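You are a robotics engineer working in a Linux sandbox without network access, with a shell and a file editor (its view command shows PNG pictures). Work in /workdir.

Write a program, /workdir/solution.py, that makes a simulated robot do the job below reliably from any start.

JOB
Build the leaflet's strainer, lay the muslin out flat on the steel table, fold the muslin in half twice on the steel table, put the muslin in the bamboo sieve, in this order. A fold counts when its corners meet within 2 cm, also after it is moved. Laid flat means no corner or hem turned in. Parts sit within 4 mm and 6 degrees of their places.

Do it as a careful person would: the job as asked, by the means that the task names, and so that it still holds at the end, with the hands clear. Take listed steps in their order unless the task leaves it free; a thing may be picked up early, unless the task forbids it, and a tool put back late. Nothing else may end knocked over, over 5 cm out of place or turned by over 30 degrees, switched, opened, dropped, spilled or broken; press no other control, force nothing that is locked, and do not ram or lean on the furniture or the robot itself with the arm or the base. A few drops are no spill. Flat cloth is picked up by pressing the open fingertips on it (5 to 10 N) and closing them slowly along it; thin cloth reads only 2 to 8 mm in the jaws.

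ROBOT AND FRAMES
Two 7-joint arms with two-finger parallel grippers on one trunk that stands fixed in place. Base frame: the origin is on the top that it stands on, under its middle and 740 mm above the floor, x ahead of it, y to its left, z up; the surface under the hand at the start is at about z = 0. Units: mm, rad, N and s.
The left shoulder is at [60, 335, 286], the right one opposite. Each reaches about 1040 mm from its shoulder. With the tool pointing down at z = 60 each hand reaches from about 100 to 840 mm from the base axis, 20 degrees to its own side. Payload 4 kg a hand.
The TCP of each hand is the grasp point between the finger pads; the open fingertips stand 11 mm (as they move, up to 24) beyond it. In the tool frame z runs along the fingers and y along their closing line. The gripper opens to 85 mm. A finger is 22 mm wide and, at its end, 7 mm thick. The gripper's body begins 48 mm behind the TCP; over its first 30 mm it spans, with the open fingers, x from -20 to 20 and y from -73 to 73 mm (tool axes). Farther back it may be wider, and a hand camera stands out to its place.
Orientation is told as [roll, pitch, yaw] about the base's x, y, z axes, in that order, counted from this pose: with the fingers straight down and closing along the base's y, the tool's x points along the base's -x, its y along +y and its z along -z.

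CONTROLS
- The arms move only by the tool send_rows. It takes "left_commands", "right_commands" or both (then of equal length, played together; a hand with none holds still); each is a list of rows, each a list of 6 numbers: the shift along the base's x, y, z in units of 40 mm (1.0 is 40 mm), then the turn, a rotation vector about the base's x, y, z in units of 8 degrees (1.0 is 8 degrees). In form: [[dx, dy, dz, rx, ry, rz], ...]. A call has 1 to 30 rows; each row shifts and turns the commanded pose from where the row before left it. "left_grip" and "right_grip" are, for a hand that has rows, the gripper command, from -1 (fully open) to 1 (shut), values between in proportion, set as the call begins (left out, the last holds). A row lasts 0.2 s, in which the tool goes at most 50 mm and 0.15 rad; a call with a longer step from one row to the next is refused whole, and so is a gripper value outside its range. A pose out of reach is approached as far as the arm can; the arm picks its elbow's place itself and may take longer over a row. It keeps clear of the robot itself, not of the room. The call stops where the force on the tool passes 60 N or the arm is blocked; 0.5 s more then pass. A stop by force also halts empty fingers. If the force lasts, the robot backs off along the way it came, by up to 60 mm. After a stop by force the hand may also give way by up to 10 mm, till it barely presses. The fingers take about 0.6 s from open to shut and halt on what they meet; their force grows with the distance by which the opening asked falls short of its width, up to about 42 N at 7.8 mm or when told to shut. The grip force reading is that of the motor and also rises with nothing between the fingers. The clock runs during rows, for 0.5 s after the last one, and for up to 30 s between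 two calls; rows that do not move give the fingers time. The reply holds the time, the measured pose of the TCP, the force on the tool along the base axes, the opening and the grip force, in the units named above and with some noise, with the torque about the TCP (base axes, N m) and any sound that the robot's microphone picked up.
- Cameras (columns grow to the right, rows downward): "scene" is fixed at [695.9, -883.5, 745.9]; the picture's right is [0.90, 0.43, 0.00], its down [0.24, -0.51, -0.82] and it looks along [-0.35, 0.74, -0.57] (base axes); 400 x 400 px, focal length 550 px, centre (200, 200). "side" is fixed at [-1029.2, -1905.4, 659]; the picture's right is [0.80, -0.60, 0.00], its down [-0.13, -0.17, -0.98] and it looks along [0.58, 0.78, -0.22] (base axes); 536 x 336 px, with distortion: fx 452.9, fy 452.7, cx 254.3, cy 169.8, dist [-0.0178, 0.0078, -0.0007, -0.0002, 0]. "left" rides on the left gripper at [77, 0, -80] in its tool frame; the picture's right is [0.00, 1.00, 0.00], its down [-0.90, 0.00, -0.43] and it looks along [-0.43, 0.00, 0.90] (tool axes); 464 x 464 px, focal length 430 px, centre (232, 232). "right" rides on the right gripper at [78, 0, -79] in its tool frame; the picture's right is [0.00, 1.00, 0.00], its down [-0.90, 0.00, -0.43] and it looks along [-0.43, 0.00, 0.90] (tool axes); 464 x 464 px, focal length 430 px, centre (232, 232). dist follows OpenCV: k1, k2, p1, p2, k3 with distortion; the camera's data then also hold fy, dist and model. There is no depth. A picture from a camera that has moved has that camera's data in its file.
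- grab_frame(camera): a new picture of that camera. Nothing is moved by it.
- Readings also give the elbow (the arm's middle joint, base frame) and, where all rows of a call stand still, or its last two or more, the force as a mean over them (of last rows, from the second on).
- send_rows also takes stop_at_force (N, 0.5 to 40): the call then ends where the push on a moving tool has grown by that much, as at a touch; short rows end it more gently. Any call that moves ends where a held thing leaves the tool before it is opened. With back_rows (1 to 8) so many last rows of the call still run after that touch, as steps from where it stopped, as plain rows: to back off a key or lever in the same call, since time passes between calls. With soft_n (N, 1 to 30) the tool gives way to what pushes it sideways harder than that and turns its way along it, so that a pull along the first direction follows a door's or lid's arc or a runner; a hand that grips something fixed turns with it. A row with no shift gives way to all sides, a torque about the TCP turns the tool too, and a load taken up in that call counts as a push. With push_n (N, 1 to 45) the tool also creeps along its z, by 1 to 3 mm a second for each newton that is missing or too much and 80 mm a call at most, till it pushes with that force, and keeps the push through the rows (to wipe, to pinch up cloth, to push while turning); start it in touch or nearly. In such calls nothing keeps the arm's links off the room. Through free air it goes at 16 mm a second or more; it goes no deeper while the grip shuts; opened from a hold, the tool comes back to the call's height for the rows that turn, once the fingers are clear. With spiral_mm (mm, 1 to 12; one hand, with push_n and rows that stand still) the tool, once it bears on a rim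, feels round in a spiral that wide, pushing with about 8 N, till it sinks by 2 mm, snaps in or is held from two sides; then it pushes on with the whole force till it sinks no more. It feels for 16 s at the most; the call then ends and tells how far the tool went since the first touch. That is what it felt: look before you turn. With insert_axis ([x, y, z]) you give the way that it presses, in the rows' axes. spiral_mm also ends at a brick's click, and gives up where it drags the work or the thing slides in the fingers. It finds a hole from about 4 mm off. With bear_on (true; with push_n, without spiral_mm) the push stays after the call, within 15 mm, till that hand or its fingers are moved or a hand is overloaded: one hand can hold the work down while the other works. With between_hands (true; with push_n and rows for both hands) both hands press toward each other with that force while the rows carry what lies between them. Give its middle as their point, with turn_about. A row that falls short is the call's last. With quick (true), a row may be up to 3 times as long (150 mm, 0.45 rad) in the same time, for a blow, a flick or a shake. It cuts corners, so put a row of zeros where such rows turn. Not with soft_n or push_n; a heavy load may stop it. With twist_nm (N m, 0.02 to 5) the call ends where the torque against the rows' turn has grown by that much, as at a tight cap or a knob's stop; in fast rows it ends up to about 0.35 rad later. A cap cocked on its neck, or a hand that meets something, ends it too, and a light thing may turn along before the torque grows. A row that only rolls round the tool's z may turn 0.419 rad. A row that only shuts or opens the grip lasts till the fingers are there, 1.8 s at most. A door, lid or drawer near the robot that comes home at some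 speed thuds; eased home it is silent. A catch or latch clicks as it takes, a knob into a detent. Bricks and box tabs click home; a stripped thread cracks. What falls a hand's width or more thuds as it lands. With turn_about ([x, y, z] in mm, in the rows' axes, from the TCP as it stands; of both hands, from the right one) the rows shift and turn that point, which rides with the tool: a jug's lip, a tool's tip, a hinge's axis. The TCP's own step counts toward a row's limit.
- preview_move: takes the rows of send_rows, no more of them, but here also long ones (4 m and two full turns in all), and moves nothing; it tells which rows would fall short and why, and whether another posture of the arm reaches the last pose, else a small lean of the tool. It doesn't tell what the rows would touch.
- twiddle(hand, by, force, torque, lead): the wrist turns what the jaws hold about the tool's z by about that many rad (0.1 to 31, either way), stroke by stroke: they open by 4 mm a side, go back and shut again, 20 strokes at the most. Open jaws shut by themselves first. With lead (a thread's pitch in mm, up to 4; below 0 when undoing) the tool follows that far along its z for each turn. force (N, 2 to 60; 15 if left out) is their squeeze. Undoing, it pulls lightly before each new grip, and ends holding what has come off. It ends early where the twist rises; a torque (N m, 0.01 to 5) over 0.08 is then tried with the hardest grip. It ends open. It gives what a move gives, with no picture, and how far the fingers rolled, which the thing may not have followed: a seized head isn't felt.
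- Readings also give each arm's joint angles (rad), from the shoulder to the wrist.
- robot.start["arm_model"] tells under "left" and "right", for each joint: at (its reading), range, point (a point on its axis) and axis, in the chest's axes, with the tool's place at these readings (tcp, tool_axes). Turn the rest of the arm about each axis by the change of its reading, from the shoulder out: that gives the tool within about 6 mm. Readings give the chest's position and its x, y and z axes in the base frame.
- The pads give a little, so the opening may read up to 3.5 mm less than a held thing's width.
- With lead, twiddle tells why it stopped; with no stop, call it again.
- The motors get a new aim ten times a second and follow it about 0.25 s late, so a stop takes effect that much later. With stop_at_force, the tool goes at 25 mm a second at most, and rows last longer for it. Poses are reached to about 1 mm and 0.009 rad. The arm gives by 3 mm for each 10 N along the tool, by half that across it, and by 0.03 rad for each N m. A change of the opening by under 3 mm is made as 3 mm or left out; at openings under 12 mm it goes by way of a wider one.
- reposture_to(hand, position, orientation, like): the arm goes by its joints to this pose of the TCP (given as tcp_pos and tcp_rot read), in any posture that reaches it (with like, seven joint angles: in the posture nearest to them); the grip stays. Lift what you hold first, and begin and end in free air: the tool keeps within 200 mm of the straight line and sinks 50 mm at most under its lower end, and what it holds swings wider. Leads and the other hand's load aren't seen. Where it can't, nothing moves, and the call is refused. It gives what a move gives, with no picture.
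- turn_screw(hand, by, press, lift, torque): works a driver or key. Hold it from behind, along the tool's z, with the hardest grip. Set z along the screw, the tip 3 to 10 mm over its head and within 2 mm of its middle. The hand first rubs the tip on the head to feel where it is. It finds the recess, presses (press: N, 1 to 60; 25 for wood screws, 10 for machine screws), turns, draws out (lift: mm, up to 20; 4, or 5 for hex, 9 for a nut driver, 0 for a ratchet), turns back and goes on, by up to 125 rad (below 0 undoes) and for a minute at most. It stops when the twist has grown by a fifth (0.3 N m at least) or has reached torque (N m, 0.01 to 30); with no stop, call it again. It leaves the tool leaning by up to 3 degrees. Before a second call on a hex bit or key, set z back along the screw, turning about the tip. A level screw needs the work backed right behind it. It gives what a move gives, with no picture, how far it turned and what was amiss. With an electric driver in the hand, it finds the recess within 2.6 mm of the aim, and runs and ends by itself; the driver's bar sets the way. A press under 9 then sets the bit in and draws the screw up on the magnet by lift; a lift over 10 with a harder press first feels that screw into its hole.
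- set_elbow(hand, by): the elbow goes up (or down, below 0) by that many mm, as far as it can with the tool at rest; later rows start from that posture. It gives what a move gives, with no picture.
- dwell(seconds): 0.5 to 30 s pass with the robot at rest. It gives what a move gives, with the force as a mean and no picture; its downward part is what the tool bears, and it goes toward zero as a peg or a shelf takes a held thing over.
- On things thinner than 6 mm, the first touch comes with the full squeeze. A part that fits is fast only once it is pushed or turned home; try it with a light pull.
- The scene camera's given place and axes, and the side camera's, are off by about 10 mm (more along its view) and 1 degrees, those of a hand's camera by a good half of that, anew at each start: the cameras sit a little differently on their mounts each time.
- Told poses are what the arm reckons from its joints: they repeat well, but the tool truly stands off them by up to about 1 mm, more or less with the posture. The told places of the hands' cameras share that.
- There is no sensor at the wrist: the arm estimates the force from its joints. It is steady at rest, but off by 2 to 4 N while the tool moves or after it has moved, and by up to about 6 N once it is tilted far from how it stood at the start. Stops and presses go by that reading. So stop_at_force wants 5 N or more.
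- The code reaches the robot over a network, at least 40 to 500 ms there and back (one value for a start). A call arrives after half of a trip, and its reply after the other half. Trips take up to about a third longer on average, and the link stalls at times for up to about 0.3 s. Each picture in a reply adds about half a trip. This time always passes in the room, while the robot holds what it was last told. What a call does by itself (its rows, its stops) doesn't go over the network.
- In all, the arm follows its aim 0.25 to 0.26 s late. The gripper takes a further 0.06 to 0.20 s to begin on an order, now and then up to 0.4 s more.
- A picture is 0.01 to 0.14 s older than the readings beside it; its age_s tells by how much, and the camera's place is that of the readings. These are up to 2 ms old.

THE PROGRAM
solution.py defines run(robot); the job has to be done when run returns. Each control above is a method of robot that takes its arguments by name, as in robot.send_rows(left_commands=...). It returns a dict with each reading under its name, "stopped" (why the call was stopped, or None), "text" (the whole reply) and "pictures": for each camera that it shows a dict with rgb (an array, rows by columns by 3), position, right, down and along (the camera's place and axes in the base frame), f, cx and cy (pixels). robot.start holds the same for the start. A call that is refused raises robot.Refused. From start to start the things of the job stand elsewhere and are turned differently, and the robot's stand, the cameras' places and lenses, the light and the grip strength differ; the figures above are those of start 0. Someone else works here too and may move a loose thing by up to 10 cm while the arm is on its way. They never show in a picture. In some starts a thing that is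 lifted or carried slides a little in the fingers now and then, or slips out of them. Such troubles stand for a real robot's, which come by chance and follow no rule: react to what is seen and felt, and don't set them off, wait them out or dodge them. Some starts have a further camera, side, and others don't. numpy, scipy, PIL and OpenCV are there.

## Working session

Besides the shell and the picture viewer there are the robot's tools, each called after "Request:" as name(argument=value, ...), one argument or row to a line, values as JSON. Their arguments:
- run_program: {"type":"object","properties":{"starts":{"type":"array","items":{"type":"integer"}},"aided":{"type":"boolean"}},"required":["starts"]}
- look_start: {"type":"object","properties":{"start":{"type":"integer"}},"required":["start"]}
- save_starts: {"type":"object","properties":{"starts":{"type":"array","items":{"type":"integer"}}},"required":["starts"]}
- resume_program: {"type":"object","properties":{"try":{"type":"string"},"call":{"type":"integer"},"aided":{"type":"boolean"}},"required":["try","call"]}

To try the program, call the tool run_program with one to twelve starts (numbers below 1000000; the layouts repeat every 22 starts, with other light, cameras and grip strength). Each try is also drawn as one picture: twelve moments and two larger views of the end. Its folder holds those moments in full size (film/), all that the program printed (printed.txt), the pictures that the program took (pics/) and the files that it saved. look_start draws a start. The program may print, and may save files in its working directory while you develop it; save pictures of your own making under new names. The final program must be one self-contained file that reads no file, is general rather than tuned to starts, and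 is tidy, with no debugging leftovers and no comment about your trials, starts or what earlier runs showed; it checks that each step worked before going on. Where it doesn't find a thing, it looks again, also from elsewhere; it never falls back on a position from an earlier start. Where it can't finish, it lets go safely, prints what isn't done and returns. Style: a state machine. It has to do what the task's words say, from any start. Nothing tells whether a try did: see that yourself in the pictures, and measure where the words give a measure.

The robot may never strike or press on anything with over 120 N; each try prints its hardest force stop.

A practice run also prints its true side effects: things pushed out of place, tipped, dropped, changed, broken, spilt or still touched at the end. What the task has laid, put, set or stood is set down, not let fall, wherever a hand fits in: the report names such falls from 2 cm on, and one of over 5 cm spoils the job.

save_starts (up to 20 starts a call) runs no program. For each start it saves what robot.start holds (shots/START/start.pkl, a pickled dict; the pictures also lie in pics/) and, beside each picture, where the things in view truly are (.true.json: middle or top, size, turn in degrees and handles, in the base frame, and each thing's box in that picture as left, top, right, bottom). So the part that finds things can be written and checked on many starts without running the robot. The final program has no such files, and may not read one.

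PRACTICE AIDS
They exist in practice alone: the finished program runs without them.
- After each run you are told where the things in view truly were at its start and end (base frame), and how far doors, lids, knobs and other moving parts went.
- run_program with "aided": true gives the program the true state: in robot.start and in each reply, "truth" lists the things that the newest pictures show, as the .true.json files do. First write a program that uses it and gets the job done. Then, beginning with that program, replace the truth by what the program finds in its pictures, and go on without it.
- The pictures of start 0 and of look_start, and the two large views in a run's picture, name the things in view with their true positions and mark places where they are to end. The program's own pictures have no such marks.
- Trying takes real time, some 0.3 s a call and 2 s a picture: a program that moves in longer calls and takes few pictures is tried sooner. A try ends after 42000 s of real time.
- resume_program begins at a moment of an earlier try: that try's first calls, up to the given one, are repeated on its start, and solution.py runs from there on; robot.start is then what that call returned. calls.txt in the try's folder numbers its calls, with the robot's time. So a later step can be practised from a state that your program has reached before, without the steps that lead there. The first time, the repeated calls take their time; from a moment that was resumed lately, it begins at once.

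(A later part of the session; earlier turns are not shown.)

```bash
cd /workdir && cat src/60_courses.py
```

```text
# ---------------------------------------------------------------- courses for the muslin

HEM = 315            # the muslin's side

# The fingertips' ways down with hanging cloth: how far beyond the middle of its place, how high, and how far pointing back.
SPREADING = ((-234, 330, 0), (-69, 150, 0), (86, 28, 0), (126, 6, 0))
LAYING = ((-234, 330, 0), (-69, 150, 0), (96, 34, 10), (140, 5, 0))
SHORT = 18           # how far a fold stops short for a last look: the cloth can be drawn on, but not pushed back


@dataclass(frozen=True)
class Stack:
    """How to handle the muslin with so many layers."""
    size: tuple
    opening: float   # of the fingers before a pinch
    depth: float     # how far inside an edge the middle between them comes down
    inset: float     # and how far from that edge's ends
    lean: float      # that lets both fingertips bear
    skim: float      # the height at which a fingertip passes just over it
    flap: float      # how far its edge, once smoothed, lies beyond the place where it was let go


STACKS = (Stack((HEM, HEM), 35, 8.5, 28, 2, 2.5, 20), Stack((HEM, 152), 39, 10.5, 24, 3, 4.5, 24), Stack((152, 152), 41, 9, 20, 4, 8, 25))


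def widened(poses, span):
    """The two hands' poses, with their fingertips so far apart."""
    way = fingertips(poses["left"]) - fingertips(poses["right"])
    return {hand: p + pose(*SIDE[hand] * unit(way) * (span - length(way)) / 2) for hand, p in poses.items()}


def moved(poses, way, distances):
    """The hands' poses, each moved so far along this way."""
    return {hand: p + pose(*distance * way) for (hand, p), distance in zip(poses.items(), np.broadcast_to(distances, len(poses)))}


def raised(poses, z):
    return {hand: p + pose(z=z) for hand, p in poses.items()}


def plan_course(room, stations, limit=np.inf, give=(45, 45, 35), free=(YAW, PITCH, ROLL)):
    """Leans the hands to suit, at each of these poses of their fingertips. Gives the cost and the hands' poses.

    `give` is the yaw, pitch and roll that cost as much as a pose at the limit. At the first pose, only
    the `free` angles change.
    """
    hands = list(stations[0])
    leans, worst, course = np.zeros((len(hands), 6)), 0.0, []
    for station in stations:
        def poses(leans):
            return {hand: holding(station[hand] + lean) for hand, lean in zip(hands, leans)}

        def cost(leans, before=leans):
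            return awkwardness(room, poses(leans)) + ((np.vstack([leans, leans - before])[:, 3:] / give) ** 2).sum() / 3

        changes = [way * change.reshape(-1, 6) for j, change in enumerate(np.eye(leans.size)) for way in (6, -6)
                   if j % 6 in ((YAW, PITCH, ROLL) if course else free)]
        least, improving = cost(leans), True
        while improving and least > 0.02:
            improving = False
            for change in changes:
                while (value := cost(leans + change)) < least - 0.003:
                    least, leans, improving = value, leans + change, True
        course.append(poses(leans))
        on_the_way = zip(*(between(course[-2:][0][hand], course[-1][hand], 4) for hand in hands))
        worst = max(worst, least, *(awkwardness(room, dict(zip(hands, pair))) for pair in on_the_way))
        if worst > limit:
            return np.inf, None
    return worst, course


# Which hand takes the left end of a line of cloth, and how each is turned to it.
TWO_HANDED = list(itertools.product((HANDS, HANDS[::-1]), itertools.product((90, 270), repeat=2)))


def line(middle, span, splay=0.0):
    """The poses of the left and the right end of a line that lies across this pose, each so far turned outward."""
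    return [placed(middle, pose(0, side * span / 2, 0, side * splay)) for side in (1, -1)]


def plan_line(room, lines, limit=3.0, holds=TWO_HANDED, **options):
    """The easiest way to hold a line of cloth by its ends and take it through these places: cost, hold and course.

    Each place is given as the poses of the line's left and right end.
    """
    best = np.inf, None, None
    for hold in holds:
        stations = [{} for _ in lines]
        for ends, hand, yaw in zip(zip(*lines), *hold):
            tips = [placed(end, pose(yaw=yaw)) for end in ends]
            for station, tip in zip(stations, tips):
                station[hand] = tip + unwound(hand, tips[0]) - tips[0]
        cost, course = plan_course(room, stations, min(limit, best[0]), **options)
        if course:
            best = cost, hold, course
    return best


def edge_pose(left, right):
    """The pose midway between two points that has them to its left and its right."""
    return pose(*(left + right)[:2] / 2, 0, heading(left - right) - 90)


def edge_grip(a, b, stack, flipped=True):
    """Where to pinch the edge from a to b: the pose midway between the hands, their span, and their line.

    Cloth that trails behind this pose comes to lie flipped, or else with the same face up.
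    """
    middle, span = placed(edge_pose(a, b), pose(stack.depth, yaw=0 if flipped else 180)), length(a - b) - 2 * stack.inset
    return middle, span, line(middle + pose(pitch=-stack.lean if flipped else stack.lean), span)


def swinging(starts, ends):
    """The way of a line of cloth from these poses of its two ends over to those."""
    arc = ((0, 0, 0), (0.04, 24, 0.1), (0.25, 76, 0.35), (0.48, 100, 0.5), (0.66, 82, 0.65), (0.84, 42, 0.9), (0.95, 14, 1), (1, 0, 1))
    return [[start + (end - start) * pose(*[share] * 3, *[turn] * 3) + pose(z=z) for start, end in zip(starts, ends)]
            for share, z, turn in arc]


def folding(corners, open_side=0):
    """The way of the first two corners over to the other two. In the second fold, the hems lie to the left (1) or the right (-1)."""
    a, b, c, d = corners
    near = edge_pose(a, b)[YAW]
    far = near + wrap(edge_pose(d, c)[YAW] - near)
    starts, ends = [], []
    for side, first, last in ((1, a, d), (-1, b, c)):
        if not open_side:
            start, end = pose(4, -18 * side, 2.5), pose(-12, -18 * side, 6)
        elif side == open_side:
            start, end = pose(13, -4 * side, 3.5, -90 * side), pose(-13, -12 * side, 8, 90 * side)
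        else:
            start, end = pose(13, -8 * side, 0, -90 * side, -3), pose(-13, -13 * side, 8, 90 * side)
        starts.append(placed(pose(*first, 0, near), start))
        ends.append(placed(pose(*last, 0, far), end))
    return swinging(starts, ends)


def halved(corners):
    """The corners once the first two lie on the other two, beginning with the crease's ends."""
    a, b, c, d = corners
    return np.array([(a + d) / 2, (b + c) / 2, c, d])


def plan_edge(room, lines, limit=4.0):
    """The cost and the course for taking an edge of the cloth through these lines, pinched square."""
    return plan_line(room, lines, limit, give=(22, 40, 35), free=(PITCH,))[::2]


def stowing(corners, sieve, turn):
    """The way of the folded muslin's first two corners up and into the sieve, with the rest trailing behind them."""
    a, b, c, d = corners
    start, span, grip = edge_grip(a, b, STACKS[2])
    floor = pose(*sieve[:2], sieve[2] + 4, start[YAW] + wrap(sieve[YAW] + turn - start[YAW]))
    end = STACKS[2].flap - length(a + b - c - d) / 4
    lift = [placed(start, pose(ahead, 0, z)) for ahead, z in ((4, 45), (50, 130), (90, 190))]
    lay = [placed(floor, pose(end + behind, 0, z)) for behind, z in ((140, 215), (140, 140), (65, 88), (20, 42), (0, 8))]
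    carry = between(lift[-1], lay[0], 4)[:-1]
    carry[:, 2] = lay[0][2]
    return [grip] + [line(p, span - 3) for p in lift + list(carry) + lay]


def trailing(start, middle, angle, path):
    """The way of a line of cloth up till it hangs free, and its way down this path into a lane."""
    lane = pose(*middle, 0, start[YAW] + wrap(angle - start[YAW]))
    down = [placed(lane, pose(ahead, 0, z, 0, tilt)) for ahead, z, tilt in path]
    up = start + pose(z=down[0][2])
    return [up, *between(up, down[0], 1 + int(abs(lane[YAW] - start[YAW]) / 35))], down


def lanes_in(room):
    """For each direction of laying, the cost and the best place for the muslin's middle."""
    middles, half = Grid((220, -60), (460, 300), 10).points.reshape(-1, 2), HEM / 2
    rim = half * np.array([p for p in itertools.product(np.linspace(-1, 1, 9), repeat=2) if 1 in np.abs(p)])
    corners = half * box_corners([(-1, 1)] * 2)
    lanes = []
    for angle in range(0, 360, 15):
        def laid(points):
            return middles[:, None] + points @ axes_of(pose(yaw=angle))[:2, :2].T

        def free(points, z):
            return room.distances(at_height(laid(points), z).reshape(-1, 3)).reshape(len(middles), -1)

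        needs = ((free(rim, 10), 55, 45), (free(corners, 10), 70, 45), (free(rim, 160), 110, 55),
                 (free(rim - [90, 0], 10), 25, 65), (room.left_edge - laid(corners)[..., 1], 50, 35),
                 (length(laid(corners) - SHOULDER["left"][:2]), 230, 90))
        costs = sum((np.maximum(margin - distances.min(axis=1), 0) / scale) ** 2 for distances, margin, scale in needs)
        costs += (length(middles - [360, 0]) / 900) ** 2
        lanes.append((costs.min(), angle, middles[costs.argmin()]))
    return lanes


def folding_cost(room, angle, middle):
    """How hard it would be to fold the muslin twice in this lane, first by the hem that was laid down last."""
    corners = to_base(pose(*middle, 0, angle + V['hem']), HEM / 2 * np.array([[1, -1, 0], [1, 1, 0], [-1, 1, 0], [-1, -1, 0]]))[:, :2]
    first, *second = (plan_edge(room, folding(*fold)[::3], 2.5)[0] for fold in
                      [(corners, 0)] + [(np.roll(halved(corners), k, axis=0), k) for k in (1, -1)])
    return (min(first, 4) + min(*second, 4)) / 2


def shortfall(outline, stack):
    """By how much each of the outline's sides is too short."""
    return np.maximum(np.tile(stack.size, 2) - outline.sides, 0)


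def strokes_for(outline, stack, diagonal):
    """Strokes (end, direction, length) out to each corner that is turned in or too near its neighbour."""
    corners, missing = outline.corners, shortfall(outline, stack)
    for k, dent in enumerate(outline.dents):
        hems = unit(corners[k] - corners[[(k + 1) % 4, k - 1]])
        if diagonal and dent > 12:
            yield corners[k] + 8 * hems.sum(axis=0), unit(hems.sum(axis=0)), min(2 * dent + 50, 150)
        for hem, other, short in zip(hems, hems[::-1], missing[[k, k - 1]]):
            if short > 16 or dent > 12 and not diagonal:
                yield corners[k] - max(14, dent) * other + (15 + short) * hem, hem, min(2 * (dent + short) + 55, 150)


def holds_for(corners, start, outward):
    """The best places for holding the cloth with these corners down against a stroke from this start."""
    places = (start - back * outward + side * aside * across(outward)
              for aside in (0, 40, 70, 100) for back in (140, 180, 110, 85, 60, 35) for side in (1, -1)[:1 + bool(aside)]
              if np.hypot(back, aside) > 80)
    return [place for place in places if cv2.pointPolygonTest(np.float32(corners), place.tolist(), True) > 20][:5]


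def hem_cost(outline, a, b):
    """Low where the outline between two tips looks like a whole hem between two corners."""
    span = length(b.place - a.place)
    bulge = (outline.stretch(a, b) - a.place) @ -across(unit(b.place - a.place))
    return (max(HEM - 10 - span, 4 * (span - HEM - 5), 0) / 100 + bulge.max() / 30 - bulge.min() / 100
            + sum(max(tip.angle - 92, (tip.angle - 92) / 6) for tip in (a, b)) / 40)
```

```bash
cd /workdir && cat src/65_muslin.py
```

```text
# ---------------------------------------------------------------- the muslin

SIEVE_WALLS = Shape("sieve", tuple(box for wall in ((99, 108), (-108, -99))
                                  for box in ((wall, (-108, 108), (0, 42)), ((-108, 108), wall, (0, 42)))), 90)


class OutOfReach(Setback):
    """The muslin lies where the hands cannot work on it."""


class Muslin:
    """Spreads, folds and carries the muslin with both hands."""

    def __init__(self, arms, room):
        self.arms, self.room = arms, room
        self.lanes = lanes_in(room)
        self.folding_lanes = [(cost + folding_cost(room, *lane), *lane) for cost, *lane in sorted(self.lanes)[:16]]
        self.place, self.outline = min(self.lanes)[2], None
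        self.folds, self.way = 0, np.zeros(2)    # the way in which an edge was last laid down
        self.lays, self.turned, self.shifts, self.misses = 0, False, 0, 0
        self.flaws = []                       # how rumpled it was before each smoothing since it was last put down
        self.tried_tips, self.doubt = [], 0.0

    # ---- looking

    def glance(self, place):
        """A view from each hand, looking back towards the robot, where the steel mirrors least."""
        return self.arms.look_from({
            hand: self.arms.viewpoint(hand, at_height(place + [-15, 50 * SIDE[hand]], 0), 560,
                                      [180 + 35 * SIDE[hand]], (20, 28)) for hand in HANDS})

    def look(self):
        """Finds the outline, and looks from elsewhere for as long as that shows more of it."""
        views, place, unseen = [], self.place, np.inf
        for elsewhere in ((330, -60), (330, 260), (200, 60), None):
            views += self.glance(np.clip(place, (230, -90), (420, 170)))
            self.outline, place = find_cloth(views, self.room), elsewhere
            if self.outline is not None:
                if not 12 <= len(self.outline.hidden) < unseen - 8:
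                    break
                place, unseen = self.outline.hidden.mean(axis=0), len(self.outline.hidden)
        if self.outline is None:
            raise Setback("the muslin is not in view on the table")
        self.place = self.outline.middle
        note('LOOK', len(views), round(self.outline.area / HEM ** 2, 2), self.outline.sides, self.outline.dents, self.place, true('muslin'))

    def edges(self, poses, corners, ahead, stack):
        """Looks from these poses at the edge between these corners, which should lie so far ahead of the fingertips.

        Gives how much farther each hand sees it (not a number if it does not), and the cloth's shift along that edge.
        """
        way, hems, shifts = direction(edge_pose(*corners)[YAW]), [], []
        for hand, p in poses.items():
            view, tips = self.arms.look(hand), fingertips(p)
            outward = across(way) * np.sign((tips - corners.mean(axis=0)) @ across(way))
            hems.append(edge_beyond(view, tips + ahead * way, np.sign(ahead) * way, -outward))
            beyond = edge_beyond(view, tips + stack.inset * outward + 20 * way, outward, way)
            shifts += [beyond * outward] * int(np.isfinite(beyond))
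        note('hems', hems, [s @ across(way) for s in shifts])
        return hems, np.mean(shifts or [[0, 0]], axis=0)

    @property
    def stack(self):
        return STACKS[self.folds]

    @property
    def cover(self):
        """The area that it covers, as a share of what it should."""
        return self.outline.area / np.prod(self.stack.size)

    @property
    def flaw(self):
        return np.maximum([*self.outline.dents - 8, *shortfall(self.outline, self.stack) - 10], 0).sum()

    def is_in_shape(self):
        """Whether it lacks no more than smoothing."""
        if self.cover < (0.74 if self.turned and self.lays > 1 else 0.85):
            return False
        return (self.outline.sides < np.tile(self.stack.size, 2) * 1.03 + 9).all()

    def is_neat(self):
        """Whether no corner or hem is turned in. A corner that only curls up looks a little blunt however often it is stroked."""
        allowance = 4 * (len(self.flaws) > 1)
        return (self.cover > 0.92 and self.outline.dents.max() <= 12 + allowance
                and shortfall(self.outline, self.stack).max() <= 16 + allowance)

    def yields_to_smoothing(self):
        least = 3 if self.turned or self.folds else 1
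        return len(self.flaws) < least or len(self.flaws) < 5 and self.flaw < self.flaws[-1] - 6

    def lies_in(self, sieve):
        """Whether the sieve's floor is covered with cloth, and its rim is bare."""
        self.arms.park("left")
        view = self.arms.look_at("right", sieve.pose[:3], 370, [270], [0])
        points = Grid((-104, -104), (105, 105), 2.0).points
        out = np.abs(points).max(axis=-1)
        cloth = pale(*view.tint) & view.clear
        floor, rim = (sample(cloth, view.project(to_base(sieve.pose, at_height(points, z)))) for z in (8, 42))
        note('END', floor[out < 60].mean(), rim[out > 101].mean(), true('muslin'))
        return floor[out < 60].mean() > 0.5 and rim[out > 101].mean() < 0.06

    # ---- handling

    def follow(self, course, step=30, **options):
        self.arms.move({hand: [poses[hand] for poses in course] for hand in course[0]}, step=step, **options)

    def carry(self, course, first, last, step):
        """Follows part of a course. If a hand has lost the cloth, takes it back to where the course began."""
        arms = self.arms
        try:
            self.follow(course[first:last], step)
            if min(map(arms.opening, course[0])) < 0.4:
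                raise Slipped("the muslin is not between the fingers")
        except Setback:
            reached = np.argmin([sum(length(p - arms.pose(hand)) for hand, p in poses.items()) for poses in course[:last]])
            back = course[reached:0:-1] + [{hand: p + pose(z=self.stack.skim + 2) for hand, p in course[0].items()}]
            self.follow(back, step, despite_slips=True)
            self.let_go(course[0])
            self.misses, self.flaws = self.misses + 1, []
            raise

    def hover(self, poses, opening):
        self.arms.travel(raised(poses, 85), opening)

    def pinch(self, poses, gathered=None):
        """Presses the open fingertips on the cloth, gathers it between the hands if asked to, and closes them along it."""
        arms = self.arms
        arms.move({hand: p + pose(z=self.stack.skim + 3.5) for hand, p in poses.items()}, step=20, rest=2)
        arms.shift(poses, (0, 0, 0), rest=7, push_n=9)
        if gathered and length(gathered["left"] - poses["left"]) > 3:
            arms.move({hand: arms.pose(hand) + gathered[hand] - poses[hand] for hand in HANDS}, step=8, push_n=9)
        arms.grip(poses, 0, push_n=9)
        note('pinched', [arms.opening(h) for h in poses])

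    def take_edge(self, course, corners):
        """Pinches the edge at which a course begins, after a close look at it, and lifts it a little. Gives the cloth's shift along it."""
        inward = direction(edge_pose(*corners)[YAW])
        self.hover(course[0], self.stack.opening)
        hems, shift = self.edges(course[0], corners, -self.stack.depth, self.stack)
        if np.isnan(hems).any() and not self.misses:
            self.misses += 1
            raise Setback("the muslin's edge is not where it was")
        course[0] = moved(course[0], -inward, np.nan_to_num(hems))
        rel('b', course[0], inward, corners)
        self.pinch(course[0])
        self.carry(course, 1, 2, 30)
        snap(self.arms, 'j', course[1], inward, corners)
        return shift

    def let_go(self, hands, opening=PINCH_OPENING):
        self.arms.grip(hands, opening)
        self.arms.shift(hands, (0, 0, 70), step=18, rest=0)

    def lay_edge(self, poses, way, corners):
        """Lets go of an edge, and gives it room to open out."""
        self.arms.grip(HANDS, 24)
        self.follow([raised(moved(poses, way, 14), 30)], 15)
        snap(self.arms, 'up', poses, way, corners)
        self.follow([raised(moved(poses, way, 14), 70)], 25)
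        self.way, self.misses, self.flaws = way, 0, []

    def shift(self):
        """Draws it over the table, by its leading edge, to a lane that suits the way it lies."""
        yaw = heading(self.outline.box[1] - self.outline.box[0])
        goal = min(lane for lane in self.lanes[self.folds] if abs(wrap(lane[1] - yaw, 90)) <= 8)[2]
        if length(goal - self.place) < 35:
            goal = goal + 55 * direction(270 + 135 * self.shifts)
        self.shifts += 1
        way, rim = unit(goal - self.place), self.outline.points
        point = rim[(unit(rim - self.place) @ way).argmax()] - 30 * way
        plans = [plan_course(self.room, [{hand: unwound(hand, pose(*point, 0, yaw)) + pose(*by)} for by in ((0, 0), goal - self.place)])
                 for hand in HANDS for yaw in range(0, 360, 60)]
        (hand, press), = min(plans, key=lambda plan: plan[0])[1][0].items()
        note('SHIFT', hand, press, goal, min(p[0] for p in plans))
        self.arms.drag(hand, press + pose(z=self.stack.skim), goal - self.place)
        self.place = goal

    # ---- smoothing

    def plan_stroke(self, corners, end, outward, run):
        best, plan, start = 2.0, None, end - run * outward
        for rank, place in enumerate(holds_for(corners, start, outward)):
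            for turn, (stroker, holder), yaw in itertools.product((90, 270, 0, 180), (HANDS, HANDS[::-1]),
                                                                  (heading(start - place), 180, 120, 240)):
                hold, first = unwound(holder, pose(*place, 0, yaw)), unwound(stroker, pose(*start, 0, heading(outward) + turn))
                extra = 0.15 * rank + 0.4 * (turn % 180 == 0)
                if extra < best:
                    stations = [{holder: hold, stroker: first + pose(*ahead * outward)} for ahead in (0, run)]
                    cost, course = plan_course(self.room, stations, best - extra, give=(45, 25, 35))
                    if course:
                        best, plan = cost + extra - 0.05, (stroker, holder, course)
        return plan

    def stroke(self, corners, end, outward, run):
        """Holds the cloth down with one hand and brushes outward just over it with the other. Tells whether they could reach."""
        arms, plan = self.arms, self.plan_stroke(corners, end, outward, run)
        if plan is None:
            note('UNREACHED', end, outward)
            return False
        stroker, holder, (first, last) = plan
        arms.travel({hand: p + pose(z=60) for hand, p in first.items()}, 0)
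        arms.move({hand: p + pose(z=self.stack.skim) for hand, p in first.items()}, step=20)
        arms.shift([holder], (0, 0, 0), rest=3, push_n=20, bear_on=True)
        arms.move({stroker: last[stroker] + pose(z=self.stack.skim)}, step=5, stop_at_force=9)
        note('stroke', arms.readings['stopped'], stroker, first[stroker], arms.pose(stroker) - last[stroker], arms.force(stroker), arms.force(holder))
        arms.shift(HANDS, (0, 0, 60), step=20, grips=dict.fromkeys(HANDS, 14))
        return True

    def smooth(self):
        """Strokes out what is turned in, by turns along the hems and along the diagonals."""
        note('PASS', len(self.flaws))
        strokes = strokes_for(self.outline, self.stack, len(self.flaws) % 2)
        reached = [self.stroke(self.outline.corners, *stroke) for stroke in strokes]
        if reached and not any(reached):
            raise OutOfReach("a corner of the muslin is out of reach")
        self.flaws.append(self.flaw)

    # ---- laying out

    def plan_laying(self, lifting, start, span, splay, path, lanes):
        """The easiest way on from the first lines of a lift to laying the muslin in a lane: cost, up, down, and its middle then."""
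        leeway = {"free": (YAW, PITCH)} if splay else {"free": (PITCH,), "give": (22, 40, 35)}
        holds = [hold for hold in TWO_HANDED if plan_line(self.room, lifting[:1], 2, [hold], **leeway)[2]]
        best, plan = min(lanes)[0] + 3, None
        for extra, angle, middle in sorted((cost + abs(wrap(angle - start[YAW])) / 300, angle, middle) for cost, angle, middle in lanes):
            if extra + 0.25 > best:
                break
            up, down = trailing(start, middle, angle, path)
            lines = lifting + [line(p, span, splay) for p in up + down] + [line(down[-1], HEM - 30 if splay else span, splay)]
            cost, _, course = plan_line(self.room, lines, min(2, best - extra), holds, **leeway)
            if course:
                best, plan = cost + extra, (cost + extra, course[:-1 - len(down)], course[-1 - len(down):-1], middle)
        return plan

    def plan_spreading(self, a, b, flipped):
        """Plans lifting the muslin by two tips, and laying it out with the same or the other face up."""
        inset = 16 + 5 * (self.misses % 3)
        tips = [pose(*tip.place - inset * tip.outward, 0, heading(tip.outward)) for tip in ((a, b) if flipped else (b, a))]
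        start, splay, way = edge_pose(*tips), 135 if flipped else 45, (tips[0] - tips[1])[:2]
        for tip, side in zip(tips, (1, -1)):
            tip[YAW] = start[YAW] + side * splay + wrap(tip[YAW] - start[YAW] - side * splay)
        span = min(length(way), HEM - 50)
        gathered = [tip - pose(*side * unit(way) * (length(way) - span) / 2) for tip, side in zip(tips, (1, -1))]
        return self.plan_laying([tips, gathered, [tip + pose(z=60) for tip in gathered]], start, span, splay, SPREADING, self.lanes)

    def spread(self):
        """Lifts the muslin by the two tips likeliest to be the ends of a hem, draws it taut between them and lays it out."""
        arms, outline, flipped = self.arms, self.outline, self.lays % 4 == 0 and V['f1']

        def cost(pair):
            tried = sum(length(tip.place - place) < 55 for tip in pair for place in self.tried_tips)
            return hem_cost(outline, *pair) + self.doubt * tried

        for a, b in sorted(itertools.permutations(outline.tips, 2), key=cost)[:10]:
            plan = self.plan_spreading(a, b, flipped) if length(a.place - b.place) > 130 else None
            note('PAIR', cost((a, b)), a.place, a.angle, b.place, b.angle, 'flip', flipped, plan and plan[2][-1])
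            if plan:
                break
        else:
            raise OutOfReach("no two tips of the muslin are within reach")
        _, up, down, middle = plan
        self.tried_tips, self.doubt = [a.place, b.place], 0.3 * self.misses
        self.hover(up[0], PINCH_OPENING)
        self.pinch(up[0], up[1])
        self.carry(up[1:], 1, 2, 30)
        self.follow(up[3:], 40, despite_slips=True)
        self.follow([widened(up[-1], HEM - 28)], 3, stop_at_force=7, despite_slips=True)
        span = length(fingertips(arms.pose("left")) - fingertips(arms.pose("right"))) - 8
        note('stretch', 0, span + 8, [arms.opening(h) for h in HANDS])
        down = [widened(poses, span) for poses in down]
        self.follow(down, despite_slips=True)
        self.let_go(HANDS)
        self.misses, self.flaws = 0, []
        self.place, self.lays, self.turned = middle, self.lays + 1, flipped
        self.tried_tips, self.doubt = [fingertips(p) for p in down[-1].values()], 1.5 if span < HEM - 55 else 0.3
        self.way = unit(np.mean(self.tried_tips, axis=0) - middle)

    def plan_by_edge(self, edge, flipped):
        start, span, grip = edge_grip(*edge, self.stack, flipped)
        plan = self.plan_laying([grip, line(start + pose(z=60), span - 2)], start, span - 2, 0, LAYING, self.folding_lanes)
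        note('PAIR', 0, edge[0], 0, edge[1], 0, 'TURN', flipped, plan and (plan[0], plan[1][0], plan[2][-1]))
        return plan and (plan[0], np.array(edge), *plan[1:])

    def sound_hems(self):
        """The ends of the hems that lie straight and open, the soundest first."""
        outline = self.outline
        if self.is_in_shape():
            return sorted(((outline.corners[k - 1], outline.corners[k], outline.dents[[k - 1, k]].max()) for k in range(4)), key=lambda h: h[2])
        hems = [(a.place, b.place, hem_cost(outline, a, b)) for a, b in itertools.permutations(outline.tips, 2)]
        note('hemcosts', sorted(round(h[2], 2) for h in hems)[:3])
        return sorted((hem for hem in hems if hem[2] < 0.9 and length(hem[0] - hem[1]) > HEM - 45
                       and all(length(end - tip) > 55 for end in hem[:2] for tip in self.tried_tips)), key=lambda h: h[2])

    def turn_over(self):
        """Lays the muslin out by a hem. If it is in shape already, it is flipped, so that corners tucked under it come to lie on top."""
        flipped = bool(self.is_in_shape() and self.flaws or V['f2'])
        plan = next(filter(None, (self.plan_by_edge(hem[:2], flipped) for hem in self.sound_hems())), None)
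        if plan is None:
            if not self.is_in_shape():
                return self.spread()
            raise OutOfReach("no hem of the muslin is within reach")
        _, hem, up, down, middle = plan
        self.take_edge(up, hem)
        self.follow(up[2:], 40, despite_slips=True)
        self.follow(down, despite_slips=True)
        self.place, self.lays, self.turned = middle, self.lays + 1, flipped or self.turned
        self.tried_tips = [fingertips(p) for p in down[-1].values()]
        self.lay_edge(down[-1], unit(np.mean(self.tried_tips, axis=0) - middle), np.array(self.tried_tips))

    # ---- folding and stowing

    def fold(self):
        """Lays one edge on the opposite one, by sight. The first is the hem that was laid down last, as this undoes its curl."""
        options, stack = [], self.stack
        for k in (1, 3) if self.folds else range(4):
            corners = np.roll(self.outline.corners, -k, axis=0)
            cost, course = plan_edge(self.room, folding(corners, stack))
            options.append((cost + 3 * (unit(corners[0] - corners[3]) @ self.way * (-1 if V['hem'] else 1) < 0.7), course, corners))
        _, course, corners = min(options, key=lambda option: option[0])
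        note('FOLD', self.folds, [o[0] for o in options], course and [p[3:] for p in course[0].values()], course and [p[3:] for p in course[-1].values()])
        if course is None:
            raise OutOfReach("the muslin's corners are out of reach")
        far = corners[:1:-1]
        way = direction(edge_pose(*far)[YAW])
        held = self.take_edge(course, corners[:2])
        self.carry(course, 2, -2, 18)
        for k in (-2, -1):
            shift = self.edges(course[k - 1], far, 60, stack)[1]
            course[k - 1:] = [moved(poses, shift - held, shift.any()) for poses in course[k - 1:]]
            self.carry(course, k, k + 1 or None, 18)
        last = moved(course[-1], way, np.nan_to_num(self.edges(course[-1], far, stack.flap + 10, stack)[0]) + 10)
        self.follow([raised(last, stack.skim - 13)], 8, despite_slips=True)
        self.folds, self.place = self.folds + 1, halved(corners).mean(axis=0)
        self.lay_edge(last, way, far)

    def stow(self, sieve):
        """Takes the folded muslin by its last crease and lays it in the sieve."""
        self.room.things = [Thing(SIEVE_WALLS, sieve.pose) if thing is sieve else thing for thing in self.room.things]
        corners = max((np.roll(self.outline.box, k, axis=0) for k in range(4)),
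                      key=lambda corners: direction(edge_pose(*corners[:2])[YAW]) @ self.way)
        cost, course = min((plan_edge(self.room, stowing(corners, sieve.pose, turn)) for turn in range(0, 360, 90)), key=lambda plan: plan[0])
        note('STOW', cost)
        if course is None:
            raise OutOfReach("the folded muslin is out of reach")
        self.take_edge(course, corners[:2])
        self.carry(course, 2, -4, 25)
        self.follow(course[-4:], 15, despite_slips=True)
        self.let_go(course[0], 26)
```

```bash
cd /workdir && cat src/70_job.py src/shim.py tmp/r_full.py; cat src/50_strainer.py
```

```text
# ---------------------------------------------------------------- the state machine

State = Enum("State", "SURVEY INSPECT ADD_BATTEN ADD_SIEVE ASSESS SPREAD SMOOTH TURN_OVER SHIFT FOLD STOW VERIFY DONE")


class Job:
    """Each state's action gives the next state. A setback leads to the state's fallback, which looks again."""

    def __init__(self, robot):
        self.robot, self.room = robot, Room()
        self.arms = Arms(robot, self.room)
        self.strainer = Strainer(self.arms, self.room)
        self.muslin = None
        self.built = self.laid_flat = self.stowed = False
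        # For each state: its action, its fallback, and how often it may be entered.
        self.states = {
            State.SURVEY: (self.survey, State.SURVEY, 3),
            State.INSPECT: (self.inspect, State.INSPECT, 36),
            State.ADD_BATTEN: (self.add_batten, State.INSPECT, 16),
            State.ADD_SIEVE: (self.add_sieve, State.INSPECT, 8),
            State.ASSESS: (self.assess, State.ASSESS, 90),
            State.SPREAD: (self.spread, State.ASSESS, 25),
            State.SMOOTH: (self.smooth, State.ASSESS, 30),
            State.TURN_OVER: (self.turn_over, State.ASSESS, 10),
            State.SHIFT: (self.shift, State.ASSESS, 10),
            State.FOLD: (self.fold, State.ASSESS, 14),
            State.STOW: (self.stow, State.ASSESS, 8),
            State.VERIFY: (self.verify, State.ASSESS, 8)}

    def run(self):
        state, entries = State.SURVEY, Counter()
        while state is not State.DONE:
            action, fallback, limit = self.states[state]
            entries[state] += 1
            if entries[state] > limit:
                break
            note('STATE', state.name)
            try:
                state = action()
            except OutOfReach as setback:
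                note('SETBACK', setback)
                print(f"{state.name}: {setback}")
                state = State.SHIFT
            except (Setback, self.robot.Refused) as setback:
                note('SETBACK', setback)
                print(f"{state.name}: {setback}")
                state = fallback
                with suppress(Setback, self.robot.Refused):
                    self.arms.settle()
        with suppress(Setback, self.robot.Refused):
            self.arms.settle()
            self.arms.park(*HANDS)
        print("Done." if state is State.DONE else "Not done: " + ", ".join(self.steps_left()) + ".")

    def steps_left(self):
        steps = {"building the strainer": self.built, "laying the muslin out flat": self.laid_flat,
                 "folding the muslin twice": self.laid_flat and self.muslin.folds == 2, "putting the muslin in the sieve": False}
        return [step for step, done in steps.items() if not done]

    def survey(self):
        self.strainer.survey()
        return State.INSPECT

    def inspect(self):
        strainer = self.strainer
        strainer.inspect_pan()
        note('pan', strainer.pan.pose, [(p.pose, round(p.match, 2)) for k in SEATS for p in strainer.parts[k]], true('pan'), true('sieve'))
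        self.built = not strainer.free_seats(SIEVE)
        if not self.built:
            return State.ADD_BATTEN if strainer.free_seats(BATTEN) and not strainer.parts[SIEVE] else State.ADD_SIEVE
        self.muslin = self.muslin or Muslin(self.arms, self.room)
        keep(self)
        return State.VERIFY if self.stowed else State.ASSESS

    def add_batten(self):
        self.strainer.add(BATTEN)
        return State.INSPECT

    def add_sieve(self):
        self.strainer.add(SIEVE)
        return State.INSPECT

    def assess(self):
        """Looks at the muslin and chooses what it needs. After a fold that has gone wrong it is spread out anew."""
        muslin = self.muslin
        muslin.look()
        if muslin.is_in_shape():
            if muslin.is_neat() or muslin.folds:
                self.laid_flat = True
                note('FLAT', muslin.folds)
                return State.STOW if muslin.folds == 2 else State.FOLD
            if muslin.yields_to_smoothing():
                return State.SMOOTH
            if not muslin.folds and muslin.cover > 0.89:
                return State.TURN_OVER
        if muslin.folds and V.get('on'):
            return State.STOW if muslin.folds == 2 else State.FOLD
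        muslin.folds = 0
        return State.TURN_OVER if muslin.cover > 0.5 and muslin.sound_hems() else State.SPREAD

    def spread(self):
        self.muslin.spread()
        return State.ASSESS

    def smooth(self):
        self.muslin.smooth()
        return State.ASSESS

    def turn_over(self):
        self.muslin.turn_over()
        return State.ASSESS

    def shift(self):
        self.muslin.shift()
        return State.ASSESS

    def fold(self):
        self.muslin.fold()
        return State.ASSESS

    def stow(self):
        self.strainer.inspect_pan()
        if not self.strainer.free_seats(SIEVE):
            self.muslin.stow(self.strainer.parts[SIEVE][0])
            self.stowed = True
        return State.VERIFY if V.get('on') else State.INSPECT

    def verify(self):
        self.stowed = self.muslin.lies_in(self.strainer.parts[SIEVE][0])
        if not self.stowed and not V.get('on'):
            raise Setback("the muslin does not lie wholly in the sieve")
        return State.DONE


def run(robot):
    Job(robot).run()

# ---- practice shim
import re, pickle, time, builtins, traceback, sys
np.set_printoptions(precision=1,suppress=True,linewidth=250)
_f=open('log.txt','w'); _T0=time.time()
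class Spy:
    n=0; t=0; truth={}
    def __init__(s,r):
        s.r=r; s.Refused=r.Refused; s.start=r.start
        if 'left_tcp_pos' not in s.start: s.start=r.dwell(seconds=0.5)
        s.last=s.start
    def __getattr__(s,name):
        def call(**k):
            r=getattr(s.r,name)(**k); Spy.n+=1
            if r.get('truth'): Spy.truth=r['truth']
            if name=='grab_frame':
                fr=sys._getframe(1).f_locals.get('self')
                pickle.dump(dict(r,arms={a:b for a,b in s.last.items() if a!='pictures'},mounts=getattr(fr,'mounts',None),casts=getattr(fr,'casts',{})),open(f'p{Spy.n:03d}.pkl','wb'))
            elif 'left_tcp_pos' in r:
                s.last=r; Spy.t=r['t']
                extra=[l for l in r['text'].split('\n') if not l.startswith(('left_','right_','t:','chest','left joints','right joints')) and 'as much as was asked' not in l]
                if extra or name!='send_rows': note('   !',name,str(extra)[:260])
            return r
        return call
def note(*a): builtins.print(f'[{Spy.n} t{Spy.t:.0f} r{time.time()-_T0:.0f}]',*[round(float(x),2) if isinstance(x,(float,np.floating)) else re.sub(r'(\.\d\d)\d+',r'\1',re.sub(r'np.float\d+|array|\n','',str(x))) for x in a],file=_f,flush=True)
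def true(name):
    return [(t['centre'],t['yaw'],t['tilt']) if name!='muslin' else (np.array(t['own_corners'],int).tolist(),t['top_z'],t['lies_open'],sorted(round(float(length(np.subtract(a,b)))) for a,b in itertools.combinations(t['own_corners'],2))) for t in Spy.truth if name in t['name'] and 'centre' in t]
def rel(name,poses,way,corners):
    T=[t['own_corners'] for t in Spy.truth if t['name']=='muslin']
    if not T: return
    C=np.array(T[0]); out=[]
    for h,p in poses.items():
        z=to_base(p,[0,0,-24])[2]*(name=='j'); f=fingertips(p); o=across(way)*np.sign((f-corners.mean(axis=0))@across(way))
        out+=[f"{h[0]}{i}({(q[:2]-f)@way:.0f},{(q[:2]-f)@o:.0f},{q[2]-z:.0f})" for i,q in enumerate(C) if length(q[:2]-f-20*o-(70*way if name=='m' else 0))<(90 if name=='m' else 75)]
    note('rel',name,*out)
def snap(arms,name,poses,way,corners):
    if Spy.truth:
        for h in poses: arms.look(h)
        note(name,true('muslin')); rel(name[0],poses,way,corners)
def keep(job):
    arms,S,room=job.arms,job.strainer,job.room; note('BUILT')
    pickle.dump(dict(mounts=arms.mounts,casts=arms.casts,leaflet=S.leaflet.pose,pan=S.pan.pose,sieve=S.parts[SIEVE][0].pose,table=(room.wall,room.right_edge,room.left_edge)),open('state.pk','wb'))
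V=dict(on=1,hem=180,f1=1,f2=0)
V.update(hem=0,f1=0,f2=1)
def run(robot):
  try:
    k=int(np.sum(robot.start['pictures']['scene']['rgb'][::50,::50]))
    V.update([dict(f1=0,f2=1,hem=0),dict(f1=1,f2=0,hem=180),dict(f1=0,f2=1,hem=0),dict(f1=1,f2=0,hem=0),dict(f1=1,f2=0,hem=180)][k%5]); note('VAR',V)
    job=Job(Spy(robot)); a,f,n=job.states[State.ASSESS]; job.states[State.ASSESS]=(a,f,10); job.run()
  except Exception as e: note(traceback.format_exc()); print('EXC',e)


# ---------------------------------------------------------------- the strainer

# Where the leaflet puts the parts, in the pan's frame.
SEATS = {BATTEN: (pose(0, -55, 66), pose(0, 55, 66)), SIEVE: (pose(0, 0, 83),)}
GRIPPED_WIDTH = {"batten": (12, 22), "sieve": (4.5, 11)}
BATTEN_LIES = ((BATTEN, 0), (BATTEN_OVERTURNED, 0), (BATTEN_ON_ITS_SIDE, 0), (BATTEN_ON_ITS_SIDE, 180), (BATTEN_ASLANT, 0))
PART_OPENING = 32
TOPPLING_LEAN = 46
# Views of the table (x, y, yaw, tilt), for the left and the right camera together.
LOOKOUTS = (((510, 290, 150, 0), (400, -280, 240, 10)), ((240, 270, 150, 25), (330, -20, 270, 10)))
MORE_LOOKOUTS = (((560, 200, 210, 0), (200, -250, 210, 30)), ((220, 60, 180, 25), (530, -400, 180, 0)))


def lookout(x, y, yaw, tilt):
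    return eye_pose((x, y, 0), 540, yaw, tilt)


def holds_of(shape):
    """The ways to grip a part, as the hand's pose in its frame."""
    for flip, pitch in itertools.product((0, 180), (0, 10, -10, 20, -20, 28, -28)):
        tips = 24 * np.cos(np.radians(pitch)) + 11 * abs(np.sin(np.radians(pitch)))
        if shape is BATTEN:
            yield from (pose(x, 0, tips + 3, flip, pitch) for x in (0, 20, -20, 40, -40))
        else:
            yield from (pose(*103.5 * direction(wall), tips + 11, wall + 90 + flip, pitch) for wall in range(0, 360, 90))


def balls_of(thing, holder):
    """Balls along a part's lower edges, in the frame of the hand that holds it."""
    x, y, _ = thing.shape.size / 2 - 8
    points = [(a, b, 12) for a in np.linspace(-x, x, 7) for b in np.linspace(-y, y, int(y / 30) + 2)]
    return np.column_stack([to_local(holder, to_base(thing.pose, points)), np.full(len(points), 12)])


class Strainer:
    """Finds the pan, the battens and the sieve, and puts them together."""

    def __init__(self, arms, room):
        self.arms, self.room = arms, room
        self.pan = self.leaflet = None
        self.parts = {BATTEN: [], SIEVE: []}

    def sweep(self, lookouts):
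        return [view for pair in lookouts
                for view in self.arms.look_from({hand: lookout(*where) for hand, where in zip(HANDS, pair)})]

    def survey(self):
        """Learns how the cameras sit, from the pan and the sieve, and where the leaflet and the table's edges are."""
        arms = self.arms
        for hand, where in zip(HANDS, LOOKOUTS[0]):
            arms.mounts[hand][:] = 0
            arms.reposture(hand, lookout(*where))
        views = self.sweep(LOOKOUTS)
        marks = candidates(SIEVE, views, count=1) + candidates(PAN, views, count=1)
        if len(marks) < 2:
            raise Setback("the pan or the sieve is not in view")
        for turn, distance in ((-80, 340), (0, 440), (80, 340)):
            views += arms.look_from({
                hand: arms.viewpoint(hand, at_height(mark.pose, mark.shape.size[2]), distance,
                                     180 + SIDE[hand] * turn + np.arange(-30, 31, 15), (0, 12, 25, 35))
                for hand, mark in zip(HANDS, marks)})
        fit(marks, views, (26, 20, 14, 7, 4, 3), MOUNT_PLAY)
        if min(mark.match for mark in marks) < 0.7:
            raise Setback("the pictures of the pan and the sieve do not agree")
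        self.pan = marks[1]
        arms.casts = {hand: np.median([view.cast for view in views if view.hand == hand], axis=0) for hand in HANDS}
        self.leaflet = find_leaflet(views) or find_leaflet(views + self.sweep(MORE_LOOKOUTS))
        if self.leaflet is None:
            raise Setback("the leaflet is not in view")
        for view in views:
            view.hide(self.leaflet.solids(8)[0])
        table = find_table(views)
        if table is None:
            raise Setback("the steel table is not in view")
        self.room.wall, self.room.right_edge, self.room.left_edge = table
        self.room.things = [self.leaflet, self.pan]

    def inspect_pan(self):
        """Measures the pan and whatever lies on it."""
        self.arms.park("left")
        top = at_height(self.pan.pose, 75)
        views = [self.arms.look_at("right", top - [0, 45, 0], 370, [270], [tilt]) for tilt in (0, 52)]
        for view in views:
            view.mount = view.mount.copy()
        for shape in (SIEVE, BATTEN):
            found = find(shape, views, SEATS[shape][0][2], ANYHOW)
            self.parts[shape] = [part for part in found if part.pose[2] > 40 and length(part.pose[:2] - top[:2]) < 110]
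            if self.parts[SIEVE]:
                break
        pan, uppermost = Thing(PAN, self.pan.pose.copy()), self.parts[SIEVE] or self.parts[BATTEN]
        fit([pan], [view.without(uppermost) for view in views], (9, 5, 3), AIM_PLAY)
        for part in uppermost:
            fit([part], views, (6, 4, 3))
        note('panfit', pan.pose, pan.seen, pan.match)
        if pan.match < 0.55 or length(pan.pose - self.pan.pose) > 12:
            self.pan = (candidates(PAN, self.sweep(LOOKOUTS), count=1) or [self.pan])[0]
            raise Setback("the pan is not where it was")
        self.pan = pan
        self.update_room()

    def find_loose_parts(self):
        """Looks over the table for the parts that are not on the pan."""
        views, loose = [], {}
        for lookouts in (LOOKOUTS, MORE_LOOKOUTS):
            for view in self.sweep(lookouts):
                for solid in (self.leaflet.solids(8)[0], self.pan.solids(18)[0]):
                    view.hide(solid)
                views.append(view)
            loose = {shape: find(shape, views)[:len(seats) - len(self.parts[shape])] for shape, seats in SEATS.items()}
            if all(len(self.parts[shape] + loose[shape]) == len(seats) for shape, seats in SEATS.items()):
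                break
        for shape in SEATS:
            self.parts[shape] += loose[shape]
        self.update_room()

    def update_room(self):
        self.room.things = [self.leaflet, self.pan] + self.parts[BATTEN] + self.parts[SIEVE]

    def sits(self, part, seat):
        off = part.pose - placed(self.pan.pose, seat)
        return length(off[:2]) < 3 and abs(off[2]) < 3.5 and abs(wrap(off[3], part.shape.period)) < 3

    def free_seats(self, shape):
        return [seat for seat in SEATS[shape] if not any(self.sits(part, seat) for part in self.parts[shape])]

    def plan(self, part, seat, hands=HANDS):
        """The easiest way to bring the part to its seat: the cost, the hand, its hold and the seat, turned to suit."""
        def cost(hand, p, ignore):
            tight = max(0, 8 - self.room.clearance(hand_balls(p, PART_OPENING), ignore))
            return max(strain(hand, p), strain(hand, p + pose(z=max(40, 140 - p[2])))) ** 3 + tight / 8

        plans = []
        for hand, hold in itertools.product(hands, holds_of(part.shape)):
            pick = unwound(hand, placed(part.pose, hold))
            awkward = cost(hand, pick, [part]) + abs(hold[4]) / 200 + abs(hold[0]) / 150 * (part.shape is BATTEN)
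            for turned in (seat - pose(yaw=hold[3]), seat - pose(yaw=hold[3] + 180)):
                put = unwound(hand, placed(placed(self.pan.pose, turned), hold))
                plans.append((awkward + cost(hand, put, [part, self.pan] + self.parts[BATTEN]) + abs(put[3] - pick[3]) / 900,
                              hand, hold, turned))
        return min(plans, key=lambda plan: plan[0])

    def add(self, shape):
        """Puts one more part of this shape in its place."""
        self.find_loose_parts()
        seats = self.free_seats(shape)
        parts = [part for part in self.parts[shape] if not any(self.sits(part, seat) for seat in SEATS[shape])]
        if not parts:
            raise Setback(f"no loose {shape.name} is in view")
        pairings = [[(part, self.plan(part, seat)) for part, seat in zip(parts, order)] for order in itertools.permutations(seats)]
        pairing = min(pairings, key=lambda pairs: sum(plan[0] for _, plan in pairs))
        part, (_, hand, hold, seat) = min(pairing, key=lambda pair: pair[0].pose[0] - 10 * pair[0].pose[2])
        self.arms.park(OTHER[hand])
        self.examine(hand, part)
        if part.shape is not shape:
            return self.tip_over(part)
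        if shape is BATTEN and self.room.clearance(hand_balls(placed(part.pose, hold), PART_OPENING), [part, self.pan]) < 1:
            return self.drag_clear(hand, part)
        grasp = self.pick(hand, part, hold)
        try:
            self.seat(hand, part, grasp, seat)
        except Slipped:
            raise
        except Setback:
            self.put_back(hand, part, grasp)
            raise

    def examine(self, hand, part):
        """Measures a part from close by and, for a batten, tells from aside which way up it lies."""
        lies = BATTEN_LIES if part.shape is BATTEN else [(part.shape, 0)]
        guesses, matches = [Thing(shape, part.pose + pose(yaw=turn)) for shape, turn in lies], 0
        views = [self.arms.look_at(hand, part.pose[:3], 330, part.pose[YAW] + np.array([60, 90, 120, 240, 270, 300]), tilts)
                 for tilts in [(45, 35)] * (part.shape is BATTEN) + [(0, 12, 25)]]
        for chosen in (views[:1], views[-1:], views, views[-1:]):
            for guess in guesses:
                fit([guess], chosen)
            matches += len(chosen) * np.array([guess.match for guess in guesses])
        note('examine', matches * 100, true('batten'))
        best = guesses[matches.argmax()]
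        part.shape, part.pose = best.shape, best.pose
        if best.match < 0.5:
            raise Setback(f"the {part.shape.name} is not where it was")

    def drag_clear(self, hand, batten):
        """Slides a batten away from what lies too close beside it for the fingers."""
        side = max((1, -1), key=lambda side: self.room.distances(to_base(batten.pose, [[0, 30 * side, 12]]), [batten])[0])
        presses = [unwound(hand, holding(placed(placed(batten.pose, pose(z=17, roll=-15 * side)), pose(yaw=flip))))
                   for flip in (0, 180)]
        self.arms.drag(hand, min(presses, key=lambda p: strain(hand, p)), 30 * side * across(direction(batten.pose[YAW])))

    def plan_tipping(self, batten):
        """The easiest way to stand a batten on its edge in a free place: the hand, its hold and its leaning pose."""
        room, (_, bar, (_, top)) = self.room, batten.shape.boxes[0]
        edge, footprint = pose(0, -batten.shape.size[1] / 2), between(np.array([-150, -12, 12]), [135, -12, 12], 19)
        places = Grid((room.wall - 380, room.left_edge - 310), (room.wall - 50, room.left_edge - 50), 40).points
        plans = []
        for place, yaw in itertools.product(places.reshape(-1, 2), range(0, 360, 30)):
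            points = to_base(pose(*place, 0, yaw), footprint)
            if min(room.distances(points, [batten]).min(), room.left_edge - points[:, 1].max()) > 40:
                for hand, flip in itertools.product(HANDS, (0, 180)):
                    hold = pose(0, np.mean(bar), top + 15, flip)
                    grasp = unwound(hand, placed(batten.pose, hold))
                    leaning = unwound(hand, placed(pose(*place, 0, yaw, 0, TOPPLING_LEAN), seen_from(edge, hold)))
                    cost = awkwardness(room, {hand: leaning}, [batten]) + strain(hand, grasp) ** 4
                    plans.append((cost + length(leaning - grasp) / 900, hand, hold, leaning))
        if not plans:
            raise Setback("there is no room for setting a batten upright")
        note('tip over', min(plans, key=lambda plan: plan[0]))
        return min(plans, key=lambda plan: plan[0])[1:]

    def tip_over(self, batten):
        """Gives a batten a quarter turn towards upright: leans it past its balance and lets it topple."""
        arms, (hand, hold, leaning) = self.arms, self.plan_tipping(batten)
        arms.park(OTHER[hand])
        grasp = self.pick(hand, batten, hold)
        self.carry(hand, batten, grasp, leaning + pose(z=110))
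        arms.move({hand: leaning + pose(z=12)}, step=25)
        arms.move({hand: leaning}, step=3, stop_at_force=8)
        arms.grip([hand], arms.opening(hand) + 7, rest=1)
        arms.move({hand: [placed(arms.pose(hand), pose(z=back)) for back in (5, 10, 15, 20)]})
        arms.shift([hand], (0, 0, 100), step=25)

    def pick(self, hand, part, hold):
        arms = self.arms
        grasp = unwound(hand, placed(part.pose, hold))
        arms.travel({hand: grasp + pose(z=75)}, PART_OPENING)
        close_up = Thing(part.shape, part.pose.copy(), pose(4, 4, 0.01, 2, 0.01, 0.01))
        fit([close_up], [arms.look(hand)], (6, 4, 3))
        note('close up', close_up.seen, close_up.match)
        if close_up.match < 0.4 or length(close_up.pose - part.pose) > 10:
            raise Setback(f"the {part.shape.name} is not where it was")
        arms.move({hand: grasp + pose(z=40)}, rest=0)
        if arms.move({hand: grasp}, step=5, stop_at_force=12):
            raise Setback(f"the fingers met something above the {part.shape.name}")
        arms.grip([hand], 0, rest=1)
        self.check_grip(hand, part)
        return grasp

    def check_grip(self, hand, part):
        low, high = GRIPPED_WIDTH[part.shape.name]
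        if not low < self.arms.opening(hand) < high:
            raise Slipped(f"the {part.shape.name} is not between the fingers")

    def carry(self, hand, part, grasp, goal):
        arms = self.arms
        up = arms.pose(hand)
        up[2] = max(goal[2], up[2] + 30)
        arms.move({hand: up}, step=35)
        arms.move(arms.route({hand: goal}, load=balls_of(part, grasp), ignore=[part]), step=35, rest=2)
        self.check_grip(hand, part)
        arms.check_arrival({hand: goal})

    def measure_held(self, hand, part, grasp):
        """Looks with the other camera where the held part and the pan under it are."""
        arms, watcher = self.arms, OTHER[hand]
        expected = placed(arms.pose(hand), seen_from(grasp, part.pose))
        view = arms.look_at(watcher, at_height(expected, 110), 420, [180 + 90 * SIDE[watcher]], [45])
        arms.park(watcher)
        along = direction(arms.pose(hand)[3])
        slides = [(other.pose - expected)[:2] @ along for other in candidates(part.shape, [view], expected[2])]
        play = pose(*(0.1 + 20 * np.abs(along)), 3, 0.05, 5, 5 if part.shape is SIEVE else 0.01)
        guesses = [Thing(part.shape, expected + pose(*slide * along), play)
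                   for slide in [0] + slides if abs(slide) < 110]
        for guess in guesses:
            fit([guess], [view], (16, 10, 5, 3))
        held = max(guesses, key=lambda guess: guess.match)
        for solid in held.solids():
            view.hide(solid)
        pan = Thing(PAN, self.pan.pose.copy(), pose(3, 4, 0.01, 0.05, 0.01, 0.01))
        fit([pan], [view], (6, 4, 3))
        pan.pose[1:] = self.pan.pose[1:]
        note('held', [(g.pose, round(g.match, 2)) for g in guesses], 'expected', expected, 'pan', pan.pose[:2], pan.match, true('sieve'))
        if pan.match < 0.35 or held.match < 0.45:
            raise Setback(f"the pan or the held {part.shape.name} is not where it was")
        return held, pan

    def seat(self, hand, part, grasp, seat):
        """Lowers the part into its seat, and feels for the notches if it stops short of them."""
        arms = self.arms
        hover = placed(placed(self.pan.pose, seat), seen_from(part.pose, grasp)) + pose(z=50)
        self.carry(hand, part, grasp, unwound(hand, hover))
        held, pan = self.measure_held(hand, part, grasp)
        goal = placed(placed(pan.pose, seat), seen_from(held.pose, arms.pose(hand)))
        goal[3] = arms.pose(hand)[3] + wrap(goal[3] - arms.pose(hand)[3])
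        for above in (22, 14):
            arms.move({hand: goal + pose(z=above)}, step=15)
        arms.check_arrival({hand: goal + pose(z=above)})
        touched = arms.move({hand: goal - pose(z=2)}, step=3, stop_at_force=8)
        note('touched', hand, goal, touched, arms.pose(hand) - goal, arms.force(hand), true('sieve'))
        if part.shape is BATTEN and arms.pose(hand)[2] > goal[2] + 3:
            arms.shift([hand], (0, 0, 0), push_n=8, spiral_mm=4, insert_axis=[0, 0, -1])
            note('spiral', arms.pose(hand) - goal, true('sieve'))
        self.let_go(hand)

    def put_back(self, hand, part, grasp):
        self.arms.park(OTHER[hand])
        self.carry(hand, part, grasp, grasp + pose(z=110))
        self.arms.move({hand: grasp + pose(z=20)})
        self.arms.move({hand: grasp}, step=4, stop_at_force=9)
        self.let_go(hand)

    def let_go(self, hand):
        self.arms.grip([hand], PART_OPENING, rest=1)
        self.arms.shift([hand], (0, 0, 70), step=25)
```

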